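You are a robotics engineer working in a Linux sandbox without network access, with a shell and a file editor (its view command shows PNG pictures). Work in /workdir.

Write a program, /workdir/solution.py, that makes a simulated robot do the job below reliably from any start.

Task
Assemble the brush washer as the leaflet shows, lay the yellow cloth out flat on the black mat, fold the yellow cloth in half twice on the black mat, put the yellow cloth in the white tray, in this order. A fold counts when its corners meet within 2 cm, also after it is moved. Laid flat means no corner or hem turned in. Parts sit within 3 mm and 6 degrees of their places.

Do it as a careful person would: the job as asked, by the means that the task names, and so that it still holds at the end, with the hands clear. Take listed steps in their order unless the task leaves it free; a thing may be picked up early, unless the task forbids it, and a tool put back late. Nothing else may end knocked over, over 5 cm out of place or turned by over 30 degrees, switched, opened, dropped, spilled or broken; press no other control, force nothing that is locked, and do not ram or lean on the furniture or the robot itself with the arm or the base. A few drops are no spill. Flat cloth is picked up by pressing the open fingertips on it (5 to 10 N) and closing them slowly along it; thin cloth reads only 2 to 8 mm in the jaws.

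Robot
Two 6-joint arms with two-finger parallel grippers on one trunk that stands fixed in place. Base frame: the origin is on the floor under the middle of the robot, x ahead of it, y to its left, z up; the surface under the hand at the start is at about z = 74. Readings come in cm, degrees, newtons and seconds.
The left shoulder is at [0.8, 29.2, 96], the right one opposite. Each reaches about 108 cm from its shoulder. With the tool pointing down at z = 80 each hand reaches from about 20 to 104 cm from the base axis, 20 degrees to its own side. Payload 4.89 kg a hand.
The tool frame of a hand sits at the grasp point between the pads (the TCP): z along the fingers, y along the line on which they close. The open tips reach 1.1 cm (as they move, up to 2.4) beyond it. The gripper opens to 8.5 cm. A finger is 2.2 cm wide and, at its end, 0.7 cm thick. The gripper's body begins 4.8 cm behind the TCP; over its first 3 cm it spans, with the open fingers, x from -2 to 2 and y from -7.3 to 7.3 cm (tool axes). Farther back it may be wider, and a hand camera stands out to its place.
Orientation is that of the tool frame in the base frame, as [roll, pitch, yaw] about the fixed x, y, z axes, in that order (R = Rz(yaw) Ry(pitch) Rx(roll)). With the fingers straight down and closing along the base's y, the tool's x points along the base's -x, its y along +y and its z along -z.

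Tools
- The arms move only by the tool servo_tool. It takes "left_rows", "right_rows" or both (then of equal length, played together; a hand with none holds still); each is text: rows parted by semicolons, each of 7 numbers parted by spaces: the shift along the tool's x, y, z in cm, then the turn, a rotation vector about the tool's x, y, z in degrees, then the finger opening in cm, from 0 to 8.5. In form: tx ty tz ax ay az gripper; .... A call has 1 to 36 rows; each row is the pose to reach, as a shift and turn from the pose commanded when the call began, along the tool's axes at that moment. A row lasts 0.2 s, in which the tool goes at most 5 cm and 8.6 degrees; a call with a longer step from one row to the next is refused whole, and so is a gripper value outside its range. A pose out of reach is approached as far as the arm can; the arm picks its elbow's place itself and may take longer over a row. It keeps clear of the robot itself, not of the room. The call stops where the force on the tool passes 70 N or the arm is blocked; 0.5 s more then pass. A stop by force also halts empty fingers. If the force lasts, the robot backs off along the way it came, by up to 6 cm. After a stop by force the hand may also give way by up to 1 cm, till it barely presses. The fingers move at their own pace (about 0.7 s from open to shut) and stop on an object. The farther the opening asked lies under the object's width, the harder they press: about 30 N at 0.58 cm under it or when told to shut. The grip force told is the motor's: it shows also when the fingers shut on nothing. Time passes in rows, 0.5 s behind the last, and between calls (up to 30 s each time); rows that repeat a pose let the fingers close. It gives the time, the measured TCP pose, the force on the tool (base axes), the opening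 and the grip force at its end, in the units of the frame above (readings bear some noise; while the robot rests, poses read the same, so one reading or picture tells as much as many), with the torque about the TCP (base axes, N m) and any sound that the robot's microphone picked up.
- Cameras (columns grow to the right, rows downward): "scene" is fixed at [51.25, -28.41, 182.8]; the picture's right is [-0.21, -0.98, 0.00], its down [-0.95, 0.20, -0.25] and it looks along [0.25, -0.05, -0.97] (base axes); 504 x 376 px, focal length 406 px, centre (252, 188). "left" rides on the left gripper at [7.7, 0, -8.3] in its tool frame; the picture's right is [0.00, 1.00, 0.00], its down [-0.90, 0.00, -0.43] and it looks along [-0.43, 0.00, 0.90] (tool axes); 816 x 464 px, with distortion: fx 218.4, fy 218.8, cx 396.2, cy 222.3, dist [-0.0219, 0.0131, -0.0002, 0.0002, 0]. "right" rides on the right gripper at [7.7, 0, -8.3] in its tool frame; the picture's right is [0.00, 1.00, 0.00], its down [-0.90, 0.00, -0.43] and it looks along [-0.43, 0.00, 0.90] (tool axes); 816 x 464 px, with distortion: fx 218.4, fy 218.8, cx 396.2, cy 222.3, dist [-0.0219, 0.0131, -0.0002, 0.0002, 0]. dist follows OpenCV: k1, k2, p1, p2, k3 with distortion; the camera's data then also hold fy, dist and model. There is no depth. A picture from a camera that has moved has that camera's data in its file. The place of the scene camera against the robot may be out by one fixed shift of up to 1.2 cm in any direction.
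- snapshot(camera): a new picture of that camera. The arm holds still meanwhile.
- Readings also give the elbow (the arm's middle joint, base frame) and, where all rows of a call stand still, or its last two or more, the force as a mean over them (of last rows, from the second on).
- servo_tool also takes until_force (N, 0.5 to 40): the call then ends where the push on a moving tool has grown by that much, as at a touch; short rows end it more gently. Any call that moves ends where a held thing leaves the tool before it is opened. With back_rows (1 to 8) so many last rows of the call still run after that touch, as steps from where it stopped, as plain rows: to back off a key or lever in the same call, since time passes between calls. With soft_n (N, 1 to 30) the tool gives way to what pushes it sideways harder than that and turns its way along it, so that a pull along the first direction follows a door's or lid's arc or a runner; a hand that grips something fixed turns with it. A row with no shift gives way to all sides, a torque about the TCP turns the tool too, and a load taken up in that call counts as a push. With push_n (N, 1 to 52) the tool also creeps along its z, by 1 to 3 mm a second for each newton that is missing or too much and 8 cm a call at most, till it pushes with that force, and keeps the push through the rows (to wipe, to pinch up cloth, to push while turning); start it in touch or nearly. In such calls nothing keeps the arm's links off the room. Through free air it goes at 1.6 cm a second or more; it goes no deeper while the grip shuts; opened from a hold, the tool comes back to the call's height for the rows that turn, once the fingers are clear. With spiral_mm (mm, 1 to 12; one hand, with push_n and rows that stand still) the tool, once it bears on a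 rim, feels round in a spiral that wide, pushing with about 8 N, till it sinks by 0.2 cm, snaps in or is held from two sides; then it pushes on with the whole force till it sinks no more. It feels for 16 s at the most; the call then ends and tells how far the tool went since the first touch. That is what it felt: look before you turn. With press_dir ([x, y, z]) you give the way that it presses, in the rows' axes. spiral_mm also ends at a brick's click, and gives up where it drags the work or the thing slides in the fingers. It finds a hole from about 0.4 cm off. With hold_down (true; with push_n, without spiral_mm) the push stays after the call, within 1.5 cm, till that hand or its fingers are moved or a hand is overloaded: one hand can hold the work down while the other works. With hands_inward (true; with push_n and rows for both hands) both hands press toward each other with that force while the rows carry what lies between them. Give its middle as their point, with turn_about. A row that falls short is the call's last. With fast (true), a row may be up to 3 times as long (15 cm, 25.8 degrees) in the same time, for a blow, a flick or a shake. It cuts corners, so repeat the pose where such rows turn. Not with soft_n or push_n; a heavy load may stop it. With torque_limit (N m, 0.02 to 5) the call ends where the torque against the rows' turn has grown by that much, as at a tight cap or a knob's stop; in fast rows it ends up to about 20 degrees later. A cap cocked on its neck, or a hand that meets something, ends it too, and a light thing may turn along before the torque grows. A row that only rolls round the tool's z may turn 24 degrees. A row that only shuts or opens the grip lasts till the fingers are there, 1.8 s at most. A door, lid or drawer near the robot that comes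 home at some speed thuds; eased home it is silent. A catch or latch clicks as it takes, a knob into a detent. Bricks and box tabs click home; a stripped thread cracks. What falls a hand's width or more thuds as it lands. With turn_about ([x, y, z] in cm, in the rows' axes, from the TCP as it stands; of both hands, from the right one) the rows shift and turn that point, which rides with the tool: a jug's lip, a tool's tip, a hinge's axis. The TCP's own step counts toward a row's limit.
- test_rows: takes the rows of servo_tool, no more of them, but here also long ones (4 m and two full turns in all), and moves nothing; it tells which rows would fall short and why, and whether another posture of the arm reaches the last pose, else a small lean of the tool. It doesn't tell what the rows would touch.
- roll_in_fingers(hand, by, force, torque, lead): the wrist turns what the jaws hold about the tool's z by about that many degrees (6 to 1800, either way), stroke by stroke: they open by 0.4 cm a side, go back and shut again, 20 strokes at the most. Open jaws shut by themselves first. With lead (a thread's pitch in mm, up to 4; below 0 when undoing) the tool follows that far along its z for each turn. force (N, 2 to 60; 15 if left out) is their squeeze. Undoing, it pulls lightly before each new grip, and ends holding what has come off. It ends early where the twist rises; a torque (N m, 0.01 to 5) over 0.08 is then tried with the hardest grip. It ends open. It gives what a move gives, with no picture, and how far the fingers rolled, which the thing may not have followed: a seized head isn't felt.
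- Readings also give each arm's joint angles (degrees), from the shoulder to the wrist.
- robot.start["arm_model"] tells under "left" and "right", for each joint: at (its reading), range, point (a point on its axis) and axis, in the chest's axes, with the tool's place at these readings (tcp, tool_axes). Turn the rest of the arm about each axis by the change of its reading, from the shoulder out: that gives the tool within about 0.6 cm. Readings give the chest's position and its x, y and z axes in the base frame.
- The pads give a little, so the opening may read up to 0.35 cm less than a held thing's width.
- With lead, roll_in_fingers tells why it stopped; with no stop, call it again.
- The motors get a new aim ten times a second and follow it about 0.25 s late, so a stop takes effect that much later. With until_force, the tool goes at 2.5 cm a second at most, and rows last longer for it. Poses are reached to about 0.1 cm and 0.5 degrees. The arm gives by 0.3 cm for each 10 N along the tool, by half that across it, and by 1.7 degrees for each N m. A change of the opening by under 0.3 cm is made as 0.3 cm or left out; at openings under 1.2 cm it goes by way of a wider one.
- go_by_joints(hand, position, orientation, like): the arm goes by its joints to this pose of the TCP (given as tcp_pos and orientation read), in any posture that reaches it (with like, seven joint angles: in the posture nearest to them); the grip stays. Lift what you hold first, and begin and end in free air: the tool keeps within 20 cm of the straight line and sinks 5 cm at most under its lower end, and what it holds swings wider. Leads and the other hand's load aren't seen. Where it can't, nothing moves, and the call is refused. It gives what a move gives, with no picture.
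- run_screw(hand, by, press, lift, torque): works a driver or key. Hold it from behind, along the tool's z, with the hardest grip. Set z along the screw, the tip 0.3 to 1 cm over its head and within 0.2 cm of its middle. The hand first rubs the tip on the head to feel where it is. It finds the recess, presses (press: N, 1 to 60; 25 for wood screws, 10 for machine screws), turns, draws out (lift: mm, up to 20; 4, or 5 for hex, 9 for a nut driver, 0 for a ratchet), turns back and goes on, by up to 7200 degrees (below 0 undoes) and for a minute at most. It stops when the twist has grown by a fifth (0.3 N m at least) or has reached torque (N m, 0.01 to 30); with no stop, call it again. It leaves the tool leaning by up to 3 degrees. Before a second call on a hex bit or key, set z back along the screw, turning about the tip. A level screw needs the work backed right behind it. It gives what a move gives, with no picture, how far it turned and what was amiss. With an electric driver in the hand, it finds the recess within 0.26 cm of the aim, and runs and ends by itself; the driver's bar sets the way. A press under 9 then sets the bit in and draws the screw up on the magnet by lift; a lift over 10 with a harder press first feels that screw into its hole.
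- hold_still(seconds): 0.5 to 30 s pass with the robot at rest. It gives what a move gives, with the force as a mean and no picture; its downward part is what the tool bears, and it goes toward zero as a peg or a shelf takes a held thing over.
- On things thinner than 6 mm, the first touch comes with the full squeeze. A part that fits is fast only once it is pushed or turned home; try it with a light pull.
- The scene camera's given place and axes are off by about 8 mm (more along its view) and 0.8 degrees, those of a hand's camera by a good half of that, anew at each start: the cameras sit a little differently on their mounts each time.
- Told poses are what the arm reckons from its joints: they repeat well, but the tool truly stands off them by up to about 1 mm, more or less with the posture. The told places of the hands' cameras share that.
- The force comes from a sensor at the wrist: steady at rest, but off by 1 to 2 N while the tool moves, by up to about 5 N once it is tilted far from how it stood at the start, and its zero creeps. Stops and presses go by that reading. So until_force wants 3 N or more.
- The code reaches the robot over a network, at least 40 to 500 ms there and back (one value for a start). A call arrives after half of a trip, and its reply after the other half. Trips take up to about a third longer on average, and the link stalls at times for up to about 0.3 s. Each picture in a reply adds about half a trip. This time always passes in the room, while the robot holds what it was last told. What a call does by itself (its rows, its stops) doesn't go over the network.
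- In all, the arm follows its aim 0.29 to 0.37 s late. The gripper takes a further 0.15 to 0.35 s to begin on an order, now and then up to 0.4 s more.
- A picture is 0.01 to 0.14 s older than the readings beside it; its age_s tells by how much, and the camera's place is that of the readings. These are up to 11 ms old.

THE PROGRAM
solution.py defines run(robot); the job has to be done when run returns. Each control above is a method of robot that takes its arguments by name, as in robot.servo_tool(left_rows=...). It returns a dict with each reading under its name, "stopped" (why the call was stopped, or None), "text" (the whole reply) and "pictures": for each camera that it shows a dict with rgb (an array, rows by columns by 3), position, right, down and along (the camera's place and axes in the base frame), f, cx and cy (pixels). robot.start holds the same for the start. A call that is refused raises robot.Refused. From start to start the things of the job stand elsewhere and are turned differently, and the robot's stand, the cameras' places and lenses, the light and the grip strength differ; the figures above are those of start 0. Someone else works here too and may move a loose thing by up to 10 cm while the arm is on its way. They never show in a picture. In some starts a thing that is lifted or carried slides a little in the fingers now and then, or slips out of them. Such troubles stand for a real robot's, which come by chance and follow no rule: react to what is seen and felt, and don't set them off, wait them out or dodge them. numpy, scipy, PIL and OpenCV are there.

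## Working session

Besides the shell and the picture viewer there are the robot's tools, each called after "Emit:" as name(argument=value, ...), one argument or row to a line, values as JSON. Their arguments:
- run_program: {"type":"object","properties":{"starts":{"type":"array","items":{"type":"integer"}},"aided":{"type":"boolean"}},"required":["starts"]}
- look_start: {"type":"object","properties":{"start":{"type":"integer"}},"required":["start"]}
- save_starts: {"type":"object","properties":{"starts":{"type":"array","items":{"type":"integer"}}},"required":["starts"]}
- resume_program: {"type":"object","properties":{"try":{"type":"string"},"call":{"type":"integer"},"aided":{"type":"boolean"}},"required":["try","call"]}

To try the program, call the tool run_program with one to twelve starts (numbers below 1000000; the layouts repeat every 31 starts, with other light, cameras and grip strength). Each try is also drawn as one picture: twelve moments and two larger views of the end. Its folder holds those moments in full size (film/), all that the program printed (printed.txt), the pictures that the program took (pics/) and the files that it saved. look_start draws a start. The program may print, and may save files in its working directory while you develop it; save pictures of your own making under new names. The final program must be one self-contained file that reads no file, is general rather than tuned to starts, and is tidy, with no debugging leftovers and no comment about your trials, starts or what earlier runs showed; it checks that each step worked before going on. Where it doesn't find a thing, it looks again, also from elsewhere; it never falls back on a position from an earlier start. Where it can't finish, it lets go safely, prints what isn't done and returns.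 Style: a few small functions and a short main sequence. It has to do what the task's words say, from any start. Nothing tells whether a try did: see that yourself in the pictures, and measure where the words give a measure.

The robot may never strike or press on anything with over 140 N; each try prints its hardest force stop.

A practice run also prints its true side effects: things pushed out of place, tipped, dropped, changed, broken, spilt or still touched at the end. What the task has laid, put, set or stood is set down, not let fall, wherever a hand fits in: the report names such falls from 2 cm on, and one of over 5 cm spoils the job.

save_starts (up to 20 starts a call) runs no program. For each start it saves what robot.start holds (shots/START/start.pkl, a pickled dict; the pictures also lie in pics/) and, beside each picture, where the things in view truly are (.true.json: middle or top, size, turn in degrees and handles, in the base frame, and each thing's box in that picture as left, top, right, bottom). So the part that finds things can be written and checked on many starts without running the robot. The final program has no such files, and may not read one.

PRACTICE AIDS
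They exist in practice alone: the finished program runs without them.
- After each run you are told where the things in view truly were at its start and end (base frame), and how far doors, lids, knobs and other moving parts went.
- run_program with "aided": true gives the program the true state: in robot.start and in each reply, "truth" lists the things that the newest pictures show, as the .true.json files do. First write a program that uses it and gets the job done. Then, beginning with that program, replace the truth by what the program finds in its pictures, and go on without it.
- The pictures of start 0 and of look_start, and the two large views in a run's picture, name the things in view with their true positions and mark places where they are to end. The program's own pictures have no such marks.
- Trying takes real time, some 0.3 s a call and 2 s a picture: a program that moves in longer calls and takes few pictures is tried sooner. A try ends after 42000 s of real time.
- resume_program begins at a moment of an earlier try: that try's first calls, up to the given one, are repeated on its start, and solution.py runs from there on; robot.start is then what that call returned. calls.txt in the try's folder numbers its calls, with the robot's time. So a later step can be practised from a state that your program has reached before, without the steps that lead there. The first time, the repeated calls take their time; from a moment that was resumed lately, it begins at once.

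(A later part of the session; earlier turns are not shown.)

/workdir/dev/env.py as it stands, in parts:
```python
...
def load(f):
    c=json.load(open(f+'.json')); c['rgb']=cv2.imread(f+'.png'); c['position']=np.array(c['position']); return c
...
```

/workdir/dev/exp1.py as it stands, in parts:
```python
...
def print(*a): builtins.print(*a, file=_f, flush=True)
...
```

View /workdir/viz/a.png

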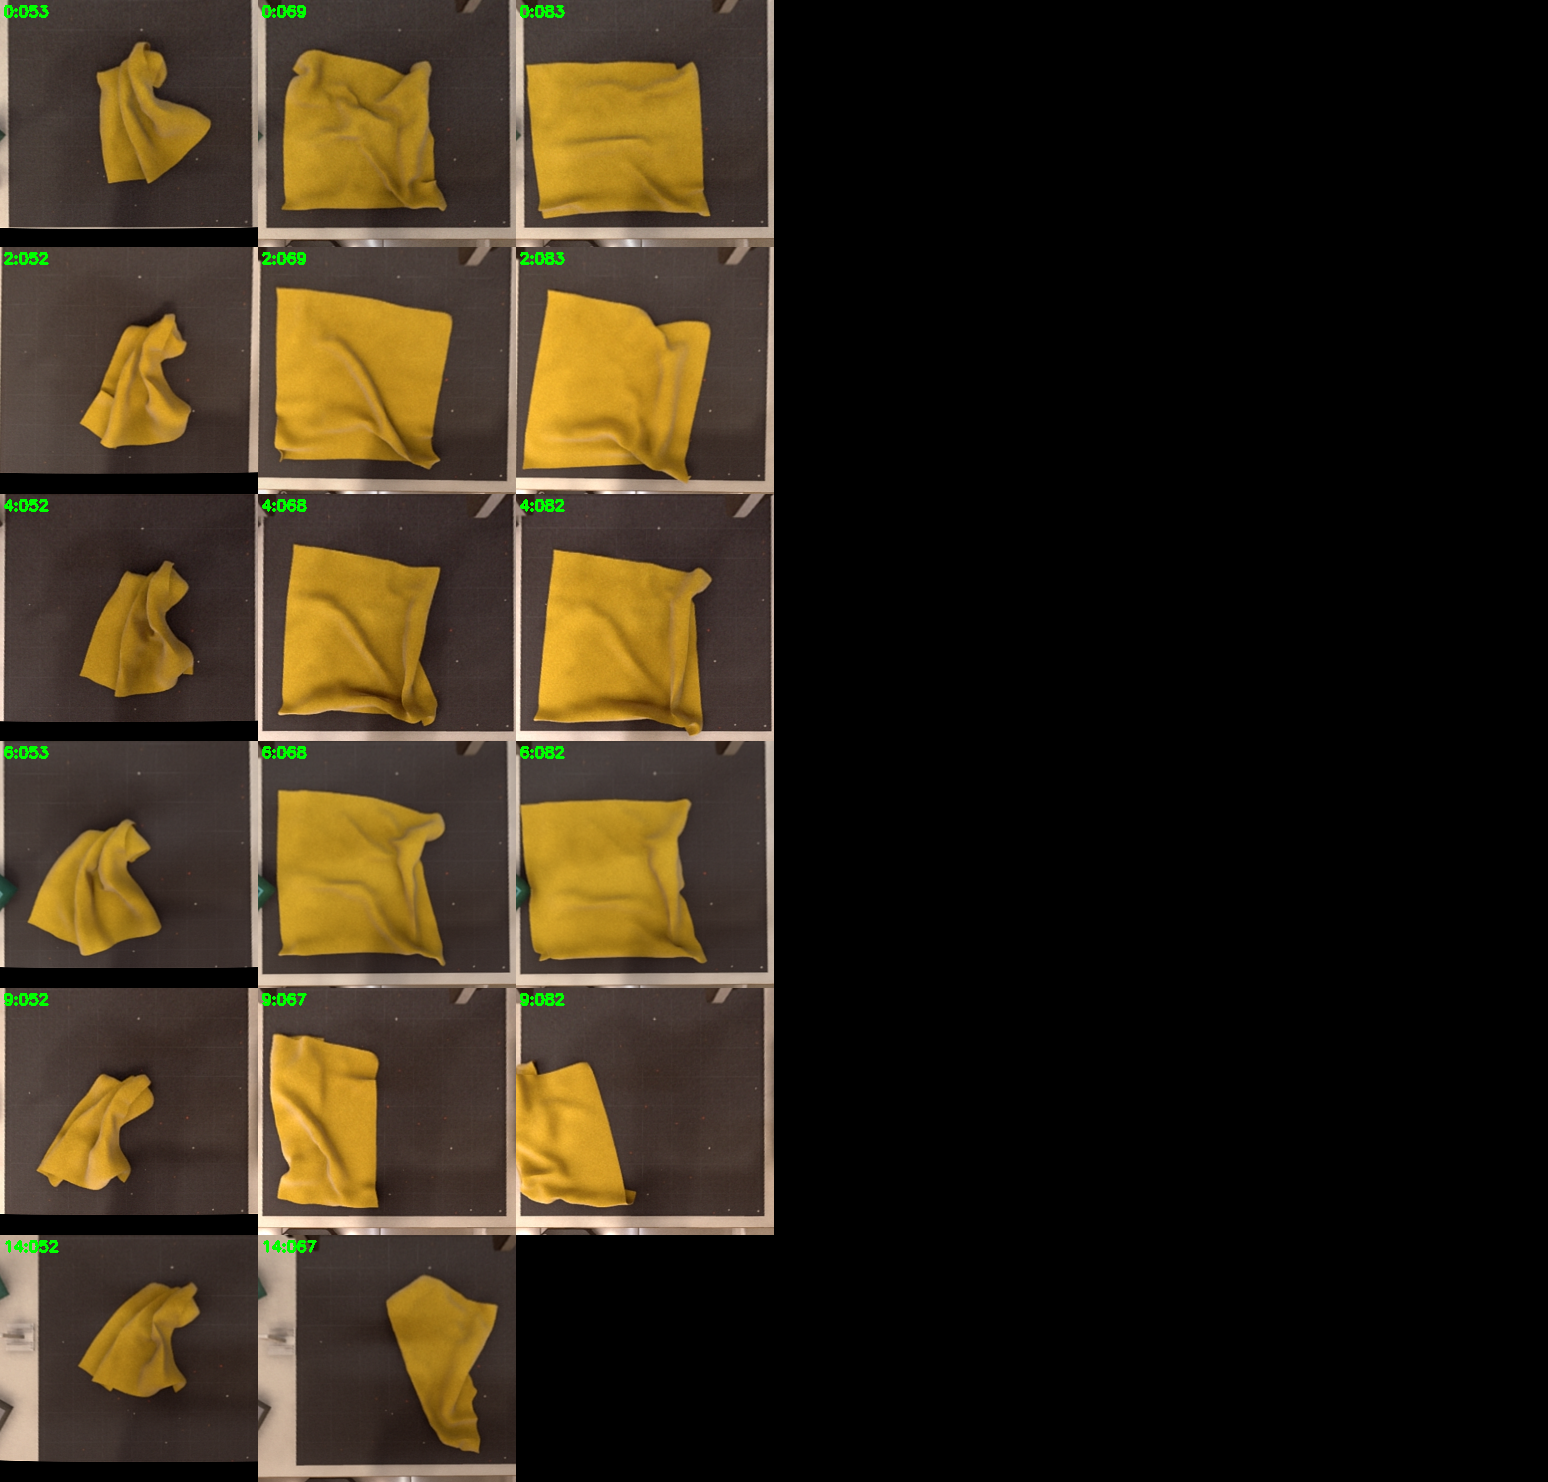

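```bash
cd /workdir && ls && cat dev/motion0.py && cat dev/ids.py
```

```text
dev
pics
runs
shots
solution.py
start0
summ.py
summ2.py
viz
import time, pickle
import numpy as np
import cv2
from scipy.spatial.transform import Rotation as Rot
np.set_printoptions(precision=2, suppress=True, linewidth=200)

def down(yaw=0.0, lean=0.0, toward=None):
    """Tool pointing down; yaw 0: camera on the robot's side; lean tips the fingers toward the heading `toward`."""
    t = np.radians(yaw if toward is None else toward)
    return Rot.from_rotvec(np.radians(lean)*np.array([np.sin(t), -np.cos(t), 0])) * Rot.from_euler('z', yaw, degrees=True) * Rot.from_euler('xyz', [180, 0, 180], degrees=True)

class Rig:
    def __init__(s, robot):
        s.robot = robot; s.r = dict(robot.start); s.grip = {h: min(8.5, max(0, s.r[h+'_grip_width'])) for h in ('left','right')}
        for h in s.grip:
            if s.grip[h] < 1: s.grip[h] = 0
        s.t0 = time.time(); s.n = 0
    def pos(s, h): return np.array(s.r[h+'_tcp_pos'], float)
    def rot(s, h): return Rot.from_euler('xyz', s.r[h+'_orientation'], degrees=True)
    def take(s, r):
        s.n += 1
        s.r.update(r); s.r['stopped'] = r.get('stopped'); return r
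    def rows(s, h, poses):
        p0, R0 = s.pos(h), s.rot(h)
        return '; '.join(' '.join('%.3f' % v for v in [*R0.inv().apply(p - p0), *(R0.inv()*R).as_rotvec(degrees=True), g]) for p, R, g in poses)
    def play(s, P, **kw):
        n = len(next(iter(P.values())))
        for k in range(0, n, 36):
            r = s.take(s.robot.servo_tool(**{h+'_rows': s.rows(h, p[k:k+36]) for h, p in P.items()}, **kw))
            if r['stopped']: print('stopped', r['stopped']); break
        for h, p in P.items(): s.grip[h] = p[-1][2]
        return r
    def path(s, ways, step=4.0, turn=8.0, hold=0, **kw):
        cur = {h: (s.pos(h), s.rot(h), s.grip[h]) for h in ways[0]}
        P = {h: [] for h in cur}
        for goals in ways:
            n = 1; G = {}
            for h, g in goals.items():
                p, R, w = (list(g) + [None, None])[:3]
                p0, R0, w0 = cur[h]
                p = p0 if p is None else np.array(p, float); R = R0 if R is None else R; w = w0 if w is None else w
                rv = (R0.inv()*R).as_rotvec()
                G[h] = (p0, p, R0, rv, w); cur[h] = (p, R, w)
                n = max(n, int(np.ceil(np.linalg.norm(p - p0)/step)), int(np.ceil(np.degrees(np.linalg.norm(rv))/turn)))
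            for h, (p0, p, R0, rv, w) in G.items():
                P[h] += [(p0+(p-p0)*t, R0*Rot.from_rotvec(rv*t), w) for t in np.arange(1, n+1)/n]
        for h in P: P[h] += [P[h][-1]]*hold
        return s.play(P, **kw)
    def move(s, goals, **kw): return s.path([goals], **kw)
    def snap(s, c):
        return s.take(s.robot.snapshot(camera=c))['pictures'][c]
    def cloth(s):
        for t in s.r.get('truth', []):
            if t['name'] == 'yellow cloth': return t
    def log(s, tag, *hs):
        c = s.cloth()
        print('#%d t=%.0f real=%.0f %s' % (s.n, s.r['time_s'], time.time()-s.t0, tag), *['| %s %s F%s w%.2f' % (h[0], s.pos(h), s.r[h+'_ft_force'], s.r[h+'_grip_width']) for h in hs], '' if not c else '\n      %s open %s top %s' % (c['own_corners'], c['lies_open'], c['top_z']))

SHOULDER = {'left': np.array([6., 42., 96.]), 'right': np.array([6., -42., 96.])}
def arm(h, p, R):
    z = R.apply([0, 0, 1]); W = np.array(p) - 24.2*z; d = W - SHOULDER[h]
    a = np.arctan2(d[1], d[0]) + (1 if h == 'left' else -1)*np.arcsin(13.4/np.hypot(*d[:2]))
    n = np.array([-np.sin(a), np.cos(a), 0]); d5 = np.cross(z, n); d5 /= np.linalg.norm(d5)
    e = d - 10*d5; x = R.apply([1, 0, 0])
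    return np.hypot(e @ [np.cos(a), np.sin(a), 0], e[2]), np.degrees(np.arctan2(np.cross(x, -d5) @ z, -x @ d5))
def ext(w): return 2.4 - 5.7*(0.9945 - np.sqrt(1 - ((w/2 - 0.6)/5.7)**2))
def tip(p, R, w=0):
    """TCP for the fingertips' lowest edge at p"""
    x = R.apply([1, 0, 0]); return np.array(p) - R.apply([0, 0, ext(w)]) + [0, 0, 1.1*abs(x[2])]
def leaned(h, p, yaw, toward=None, lim=80.5):
    for l in range(0, 70, 2):
        for s in (1, -1):
            R = down(yaw, s*l, toward)
            if arm(h, tip(p, R), R)[0] < lim: return R, s*l
    raise RuntimeError('reach %s %s' % (h, p))
def unit(a): return np.array([np.cos(np.radians(a)), np.sin(np.radians(a)), 0])
def head(v): return np.degrees(np.arctan2(v[1], v[0]))
IDS = {(55.55, -46.67): 0, (54.51, -36.67): 1, (50.33, -39.41): 2, (47.46, -45.64): 3, (56.71, -42.7): 4, (50.77, -34.02): 5, (55.85, -49.9): 6, (51.98, -31.47): 7, (46.14, -41.3): 8, (45.78, -39.68): 9, (56.0, -43.11): 10, (51.79, -47.34): 11, (51.53, -35.71): 12, (60.54, -41.65): 13, (45.21, -40.57): 14, (54.87, -40.4): 15, (54.32, -34.05): 16, (54.67, -48.61): 17, (60.04, -39.74): 18, (59.01, -53.14): 19, (49.53, -37.92): 20, (67.39, -44.08): 21, (46.09, -39.29): 22, (62.82, -40.17): 23, (65.5, -46.33): 24, (48.57, -41.22): 25, (63.52, -48.58): 26, (49.42, -46.97): 27, (55.46, -54.61): 28, (46.75, -38.52): 29, (54.51, -39.17): 30}
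def sid(robot): return min(IDS.items(), key=lambda k: np.hypot(*(np.array(k[0])-robot.start['right_tcp_pos'][:2])))[1]
```

```bash
cd /workdir && cat dev/exp1.py && cat dev/env.py dev/cam.py dev/mont.py dev/looks.py
```

```text
import builtins
_f = open('log.txt', 'w')
def print(*a): builtins.print(*a, file=_f, flush=True)
L, Rr = 'left', 'right'; B = (L, Rr); Z = 74.2
def corners(g): return np.array(g.cloth()['own_corners'])
def pinch(g, T, w):
    """T: hand -> (centre, yaw)"""
    P = {}
    for h, (p, yaw) in T.items():
        p = np.array([p[0], p[1], Z]); R, l = leaned(h, p, yaw); P[h] = (p, R); print('  pinch', h, p, round(yaw), l)
    g.path([{h: (tip(p+[0,0,9], R), R, w) for h, (p, R) in P.items()}, {h: (tip(p+[0,0,0.5], R, w), R, w) for h, (p, R) in P.items()}])
    ws = [w, w] + list(np.arange(w-0.9, 1.15, -0.9)) + [0, 0]
    for k in range(3):
        r = g.play({h: [(g.pos(h), g.rot(h), x) for x in ws] for h in T}, push_n=7)
        if not r['stopped']: break
        m = min(g.r[h+'_grip_width'] for h in T); ws = [x for x in ws if x < m-0.3] or [0, 0]
    g.log('pinched', *T)
    g.move({h: (g.pos(h)+[0,0,5], None, 0) for h in T}, step=2); g.log('up', *T)
    return all(g.r[h+'_grip_width'] > 0.06 for h in T)
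def look(g, c, tag):
    g.path([{h: (g.pos(h)+[0,0,6], None) for h in B if g.pos(h)[2] < 90} or {Rr: (None, None)}])
    g.move({L: ([60,5,100], down(-60)), Rr: ([c[0]+7,c[1],102], down(0,-8), 8.5)}, hold=1); g.snap(Rr); g.log('LOOK '+tag)
def pair(g, w, D):
    C = corners(g); cl, cr = C[3], C[2]
    e = cl - cr; e[2]=0; e/=np.linalg.norm(e); hin = head(e)-90
    return {L: (cl + unit(hin)*(D-w/2) - e*1.2, hin-90), Rr: (cr + unit(hin)*(D-w/2) + e*1.2, hin+90)}, hin
def spread(g, mat, w, D, rel):
    T, hin = pair(g, w, D)
    if not pinch(g, T, w): return False
    yl = mat[1]+21-4; xn = mat[0]-20+2+D*0.7
    def pose(x, z, span, ll, lr):
        Rl = down(-90, ll, -35); Rq = down(90, lr, 0)
        return {L: (tip([x, yl, z], Rl), Rl, 0), Rr: (tip([x, yl-span, z], Rq), Rq, 0)}
    tp = lambda h: g.pos(h) + g.rot(h).apply([0,0,2.4])
    span = min(np.linalg.norm(tp(L)-tp(Rr)), 23)
    g.move(pose(72, Z+32, span, 20, 0), step=3); g.log('lift', *B)
    g.move({Rr: (g.pos(Rr)+[0,span-31,0], None, 0)}, step=0.4, until_force=3); g.log('stretch', *B)
    span = np.linalg.norm(tp(L)-tp(Rr)) - 0.3; print('span', span)
    g.path([pose(xn+30, Z+29, span, 55, 20)], step=3, hold=2); g.log('far', *B)
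    g.path([pose(xn+26, Z+25, span, 45, 10), pose(xn+14, Z+11, span, 15, 0), pose(xn+4, Z+3, span, 0, 0), pose(xn, Z+rel, span, 0, 0)], step=2); g.log('laid', *B)
    g.move({h: (None, None, 6) for h in B}); g.log('open', *B)
    return True
def cloth_part(g, mat, tray, w, D, rel):
    c = np.array(mat)+[-4,3,0]
    look(g, mat, 'heap')
    ok = spread(g, mat, 4, 3.3, rel); 
    if not ok: g.move({h: (None, None, 6) for h in B})
    look(g, c, 'round1')
    ok = spread(g, mat, w, D, rel)
    if not ok: g.move({h: (None, None, 6) for h in B})
    look(g, c, 'round2')
    if g.cloth()['lies_open'] < 0.85: return
    C = corners(g); T, hin = pair(g, w, D)
    if not pinch(g, T, w): return
    a = {h: np.array([*T[h][0][:2], Z]) for h in B}
    e = C[0]-C[1]; e[2]=0; e/=np.linalg.norm(e); hb = head(e)+90
    b = {L: C[0]+unit(hb)*D*0.7-e*1.2, Rr: C[1]+unit(hb)*D*0.7+e*1.2}
    ways = []
    for t in (50, 75, 100, 125, 150, 170, 180):
        o = {}
        for h in B:
            b[h][2] = Z
            p = a[h] + (b[h]-a[h])*(1-np.cos(np.radians(t)))/2 + [0,0,rel+0.5+8*np.sin(np.radians(t))]
            R, l = leaned(h, p, T[h][1], -35 if h == L else 0); o[h] = (tip(p, R), R, 0)
        ways.append(o)
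    g.path(ways, step=2); g.log('folded lean %s' % l, *B); g.snap(L); g.snap(Rr)
    g.move({h: (None, None, 6) for h in B}); g.log('open', *B)
    look(g, c+[6,0,0], 'fold1')
    C1 = corners(g); u = (C[3]+C[2]-C[0]-C[1]); u[2]=0; n=np.linalg.norm(u)/2; u/=2*n
    a = C[0] + u*n/4; b = C[1] + u*n/4; hd = head(b-a)
    w2, D2 = w+0.6, D+0.5
    p = a + unit(hd)*(D2-w2/2)
    if not pinch(g, {Rr: (p, hd+90)}, w2): return
    q = b - unit(hd)*D2*0.7; p[2]=q[2]=Z; ways=[]
    for t in (50, 75, 100, 125, 150, 170, 180):
        R = down(hd+90, -35*t/180, hd); s = p+(q-p)*(1-np.cos(np.radians(t)))/2 + [0,0,rel+1+9*np.sin(np.radians(t))]
        ways.append({Rr: (tip(s, R), R, 0)})
    g.path(ways, step=2); g.log('folded2', Rr); g.snap(Rr)
    g.move({Rr: (None, None, 5)}); g.log('open', Rr)
    g.move({Rr: (g.pos(Rr)-g.rot(Rr).apply([0,0,4]), None)})
    look(g, c+[6,-7,0], 'fold2')
    g.move({Rr: ([b[0]+2,b[1]+6,86], down(0,-8))}); g.snap(Rr)
    p = b - unit(hd)*1.3
    if not pinch(g, {Rr: (p, hd+90)}, 5): return
    ty = (tray['yaw']+45) % 90 - 45; t = np.array(tray['top']); R = down(ty-90); 
    R = down(hd+90-90+ty); d = unit(ty)
    g.path([{Rr: (g.pos(Rr)+[0,3,15], None, 0)}, {Rr: (tip(t+d*9+[0,0,18], R), R, 0)}], step=3, hold=2); g.log('over tray', Rr); g.snap(Rr)
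    g.path([{Rr: (tip(t+d*7+[0,0,13], R), R, 0)}, {Rr: (tip(t-d*1+[0,0,4], R), R, 0)}, {Rr: (tip(t-d*4.5+[0,0,rel+0.5], R), R, 0)}], step=1.5); g.log('in tray', Rr)
    g.move({Rr: (None, None, 6)}); look(g, t+[0,5,0], 'tray')

def run(robot):
    g = Rig(robot); k = sid(robot); tr = {t['name']+('T' if 'top' in t else ''): t for t in g.r['truth']}
    mat = tr['black matT']['top']; mx, my = mat[:2]; meta = []
    def shot(hs):
        for h in hs:
            pic = g.snap(h); meta.append(dict(hand=h, pic=pic, pos=g.pos(h), rpy=g.r[h+'_orientation'], w=g.r[h+'_grip_width'], truth=g.r['truth']))
    g.move({L: ([58,25,104], down(0), 8.5)})
    for p, yaw, lean in [((0,0,102),0,0), ((-6,-6,96),-80,10), ((2,6,96),80,10), ((-2,10,100),150,0), ((8,28,90),60,0), ((-8,32,88),90,0), ((-8,30,90),0,10)]:
        g.move({Rr: ([mx+p[0],my+p[1],p[2]], down(yaw,lean), 8.5)}, hold=1, step=5); shot([Rr])
    g.move({Rr: ([55,-50,104], down(0))}, step=5)
    for p, yaw, lean in [((-5,25,102),-50,10), ((-12,20,94),-110,10), ((-8,28,98),-170,0), ((-8,30,90),40,0), ((8,36,90),-10,10), ((-6,38,88),-80,0), ((-14,20,92),0,20)]:
        g.move({L: ([mx+p[0],my+p[1],p[2]], down(yaw,lean), 8.5)}, hold=1, step=5); shot([L])
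    tr.update({t['name']+('T' if 'top' in t else ''): t for m in meta for t in m['truth']})
    for name, w in (('scrubbing plate', 3), ('notched brush rest', 4), ('rinsing tank', 8), ('brush washer base', 8.5)):
        t = tr[name]; p = np.array(t['centre']); p[2] = 82; yaw = (t['yaw']+(0 if 'base' in name else 90)+120) % 180 - 120
        try: R, l = leaned(L, p, yaw, None if abs(yaw+30) < 45 else -30)
        except RuntimeError: continue
        if l > 26: continue
        g.move({L: (tip(p,R)+[0,0,2], R, w)}, hold=1, step=5); shot([L])
    pickle.dump(meta, open('views.pkl', 'wb'))
    g.move({L: (g.pos(L)+[0,0,8], None)})
    w, D = [(4, 3.3), (3, 2.3), (2.4, 1.7)][k % 3]; rel = [0.4, 1.5][k//3 % 2]; print('VARIANT', w, D, rel)
    cloth_part(g, mat, tr['white trayT'], w, D, rel)
import pickle,json,sys; sys.path.insert(0,'dev')
from cam import *
def load(f):
    c=json.load(open(f+'.json')); c['rgb']=cv2.imread(f+'.png'); c['position']=np.array(c['position']); return c
def ray(c,u,v):
    K=np.array([[c['f'],0,c['cx']],[0,c.get('fy',c['f']),c['cy']],[0,0,1]])
    x,y=cv2.undistortPoints(np.array([[[u,v]]],float),K,np.array(c.get('dist',[0]*5),float))[0,0]
    d=np.array(c['along'])+x*np.array(c['right'])+y*np.array(c['down']); return d/np.linalg.norm(d)
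def tri(obs):
    A=0;b=0
    for c,u,v in obs:
        d=ray(c,u,v); M=np.eye(3)-np.outer(d,d); A=A+M;b=b+M@c['position']
    return np.linalg.solve(A,b)
def onz(c,u,v,z):
    d=ray(c,u,v); return c['position']+d*(z-c['position'][2])/d[2]
if __name__=='__main__':
    np.set_printoptions(precision=1,suppress=True)
    d='runs/003_start0/pics/'; L=lambda k:load(d+f'{k:03d}_left'); F=lambda k,u,v:(L(k),815-u,463-v)
    print('cabinet far corner',tri([F(2,326,228),F(4,1130-816,247),F(7,281,712-464),F(11,273,1140-928)]))
    print('cabinet near corner',tri([F(2,192,405),F(18,292,172),F(21,950-816,158),F(23,85,708-464)]))
    print('leaflet top left',tri([F(2,358,159),F(4,1169-816,150),F(9,1151-816,525-464)]))
    print('leaflet top right',tri([F(4,1427-816,150),F(7,563,613-464)]))
    print('leaflet bottom',onz(*F(2,371,314),74),onz(*F(2,564,288),74))
    print('table near left',onz(*F(25,908-816,855-464),74),'far right',onz(*F(2,672,244),74))
    c=load('start0/pics/000_right'); print('table near right',onz(c,167,183,74), onz(c,808,176,74))
    print('mat',onz(c,356,194,74.2),onz(c,602,192,74.2),onz(c,369,349,74.2))
    c=pickle.load(open('shots/0/start.pkl','rb'))['pictures']['scene']
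    cv2.imwrite('viz/a.png',top(c,20,135,-110,50,74,0.15)[:,:,::-1])
import numpy as np, cv2
def project(c,P):
    d=np.asarray(P,float)-c['position']
    z=d@np.array(c['along']); x=d@np.array(c['right'])/z; y=d@np.array(c['down'])/z
    if 'dist' in c:
        k1,k2,p1,p2,k3=c['dist']; r2=x*x+y*y; k=1+k1*r2+k2*r2*r2+k3*r2**3
        x,y=x*k+2*p1*x*y+p2*(r2+2*x*x), y*k+p1*(r2+2*y*y)+2*p2*x*y
    return np.stack([c['f']*x+c['cx'], c.get('fy',c['f'])*y+c['cy']],-1)
def top(c,x0,x1,y0,y1,z,res):
    X,Y=np.meshgrid(np.arange(x1,x0,-res),np.arange(y1,y0,-res),indexing='ij')
    uv=project(c,np.stack([X,Y,X*0+z],-1)).astype(np.float32)
    return cv2.remap(c['rgb'],uv[...,0],uv[...,1],cv2.INTER_CUBIC)
import sys,glob,cv2,numpy as np,os
# mont.py rundir [cols] [scale] [first] [last]
d=sys.argv[1]; cols=int(sys.argv[2]) if len(sys.argv)>2 else 2; sc=float(sys.argv[3]) if len(sys.argv)>3 else 1
fs=sorted(glob.glob(d+'/pics/*.png'))
a=int(sys.argv[4]) if len(sys.argv)>4 else 1; b=int(sys.argv[5]) if len(sys.argv)>5 else 9999
fs=[f for f in fs if a<=int(os.path.basename(f).split('_')[0])<=b]
ims=[]
for f in fs:
    im=cv2.imread(f)
    if 'scene' not in f: im=cv2.rotate(im,cv2.ROTATE_180)
    else: im=cv2.copyMakeBorder(cv2.resize(im,(622,464)),0,0,0,194,0)
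    im=cv2.resize(im,None,fx=sc,fy=sc,interpolation=cv2.INTER_AREA)
    cv2.putText(im,os.path.basename(f)[:-4],(5,20),0,0.6,(0,255,0),2); ims.append(im)
while len(ims)%cols: ims.append(ims[0]*0)
cv2.imwrite('/workdir/viz/m.png',np.vstack([np.hstack(ims[k:k+cols]) for k in range(0,len(ims),cols)]))
import sys,glob,os; sys.path.insert(0,'dev')
from env import *
rows=[]
for d in sys.argv[1:]:
    ims=[]
    for f in sorted(glob.glob(d+'/pics/*_right.json'))[8:]:
        c=load(f[:-5])
        if abs(c['position'][2]-111)<3 and c['along'][2]<-0.9:
            y=c['position'][1]; y=-33 if y>-50 else y-3
            im=top(c,56,98,y-22,y+22,74.3,0.17)[:247,:258].copy(); cv2.putText(im,d.split('start')[1]+':'+os.path.basename(f)[:3],(3,16),0,0.5,(0,255,0),2); ims.append(im)
    ims=(ims+[ims[0]*0]*7)[:6]; rows.append(np.hstack(ims))
cv2.imwrite('viz/a.png',np.vstack(rows))
```

View /workdir/start0/pics/000_scene.png

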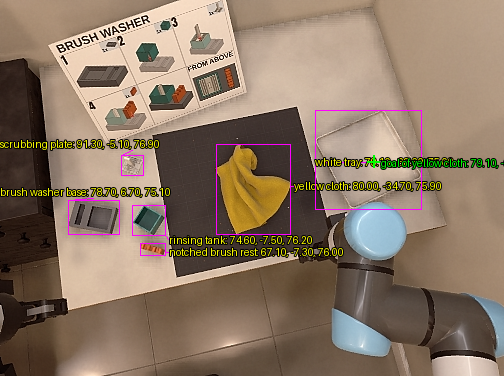

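```bash
cd /workdir && python3 dev/looks.py runs/006_start{0,3,4,7,10} && python3 -c "
import pickle,pprint
v=pickle.load(open('runs/006_start0/views.pkl','rb'))
pprint.pprint(v[8]['truth'],width=220,compact=True)
print({k:(x if k!='rgb' else x.shape) for k,x in v[8]['pic'].items()})
"
```

```text
[{'centre': [78.7, 6.7, 75.1], 'foot_top_z': [74.0, 76.2], 'name': 'brush washer base', 'size': [11.0, 6.8, 2.2], 'tilt': 0, 'yaw': 68.0},
 {'centre': [74.6, -7.5, 76.2], 'foot_top_z': [74.0, 78.4], 'name': 'rinsing tank', 'size': [5.4, 5.4, 4.4], 'tilt': 0, 'yaw': -132.0},
 {'centre': [91.3, -5.1, 76.9], 'foot_top_z': [74.0, 79.8], 'name': 'scrubbing plate', 'size': [4.6, 4.6, 5.8], 'tilt': 0, 'yaw': 149.0},
 {'centre': [67.1, -7.3, 76.0], 'foot_top_z': [74.0, 78.1], 'name': 'notched brush rest', 'size': [1.4, 5.4, 4.1], 'tilt': 0, 'yaw': -28.0},
 {'centre': [80.0, -34.7, 75.9],
  'corners': [[85.3, -27.4, 75.1], [66.5, -29.0, 74.3], [76.5, -46.1, 75.4], [89.5, -35.7, 77.1]],
  'lies_open': 0.32,
  'name': 'yellow cloth',
  'own_corners': [[78.6, -31.5, 74.5], [85.7, -35.6, 74.3], [76.1, -45.2, 74.3], [66.5, -29.0, 74.3]],
  'top_z': 80.2},
 {'name': 'black mat', 'size': [42.0, 40.0], 'top': [78.8, -32.7, 74.2], 'yaw': -90.0}, {'name': 'white tray', 'size': [21.2, 21.2], 'top': [79.1, -68.6, 74.4], 'yaw': -78.0},
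 {'centre': [79.1, -68.6, 75.0], 'foot_top_z': [74.0, 76.0], 'name': 'white tray', 'size': [22.0, 22.0, 2.0], 'tilt': 0, 'yaw': -78.0}]
{'position': array([ 69.99,  -4.16, 100.82]), 'right': array([ 0.9404, -0.3398,  0.0043]), 'down': array([-0.2793, -0.7658,  0.5793]), 'along': array([-0.1936, -0.546 , -0.8151]), 'f': 218.4, 'cx': 396.2, 'cy': 222.3, 'fy': 218.8, 'dist': array([-0.0219,  0.0131, -0.0002,  0.0002,  0.    ]), 'model': 'radial', 'age_s': 0.026, 'rgb': (464, 816, 3)}
```

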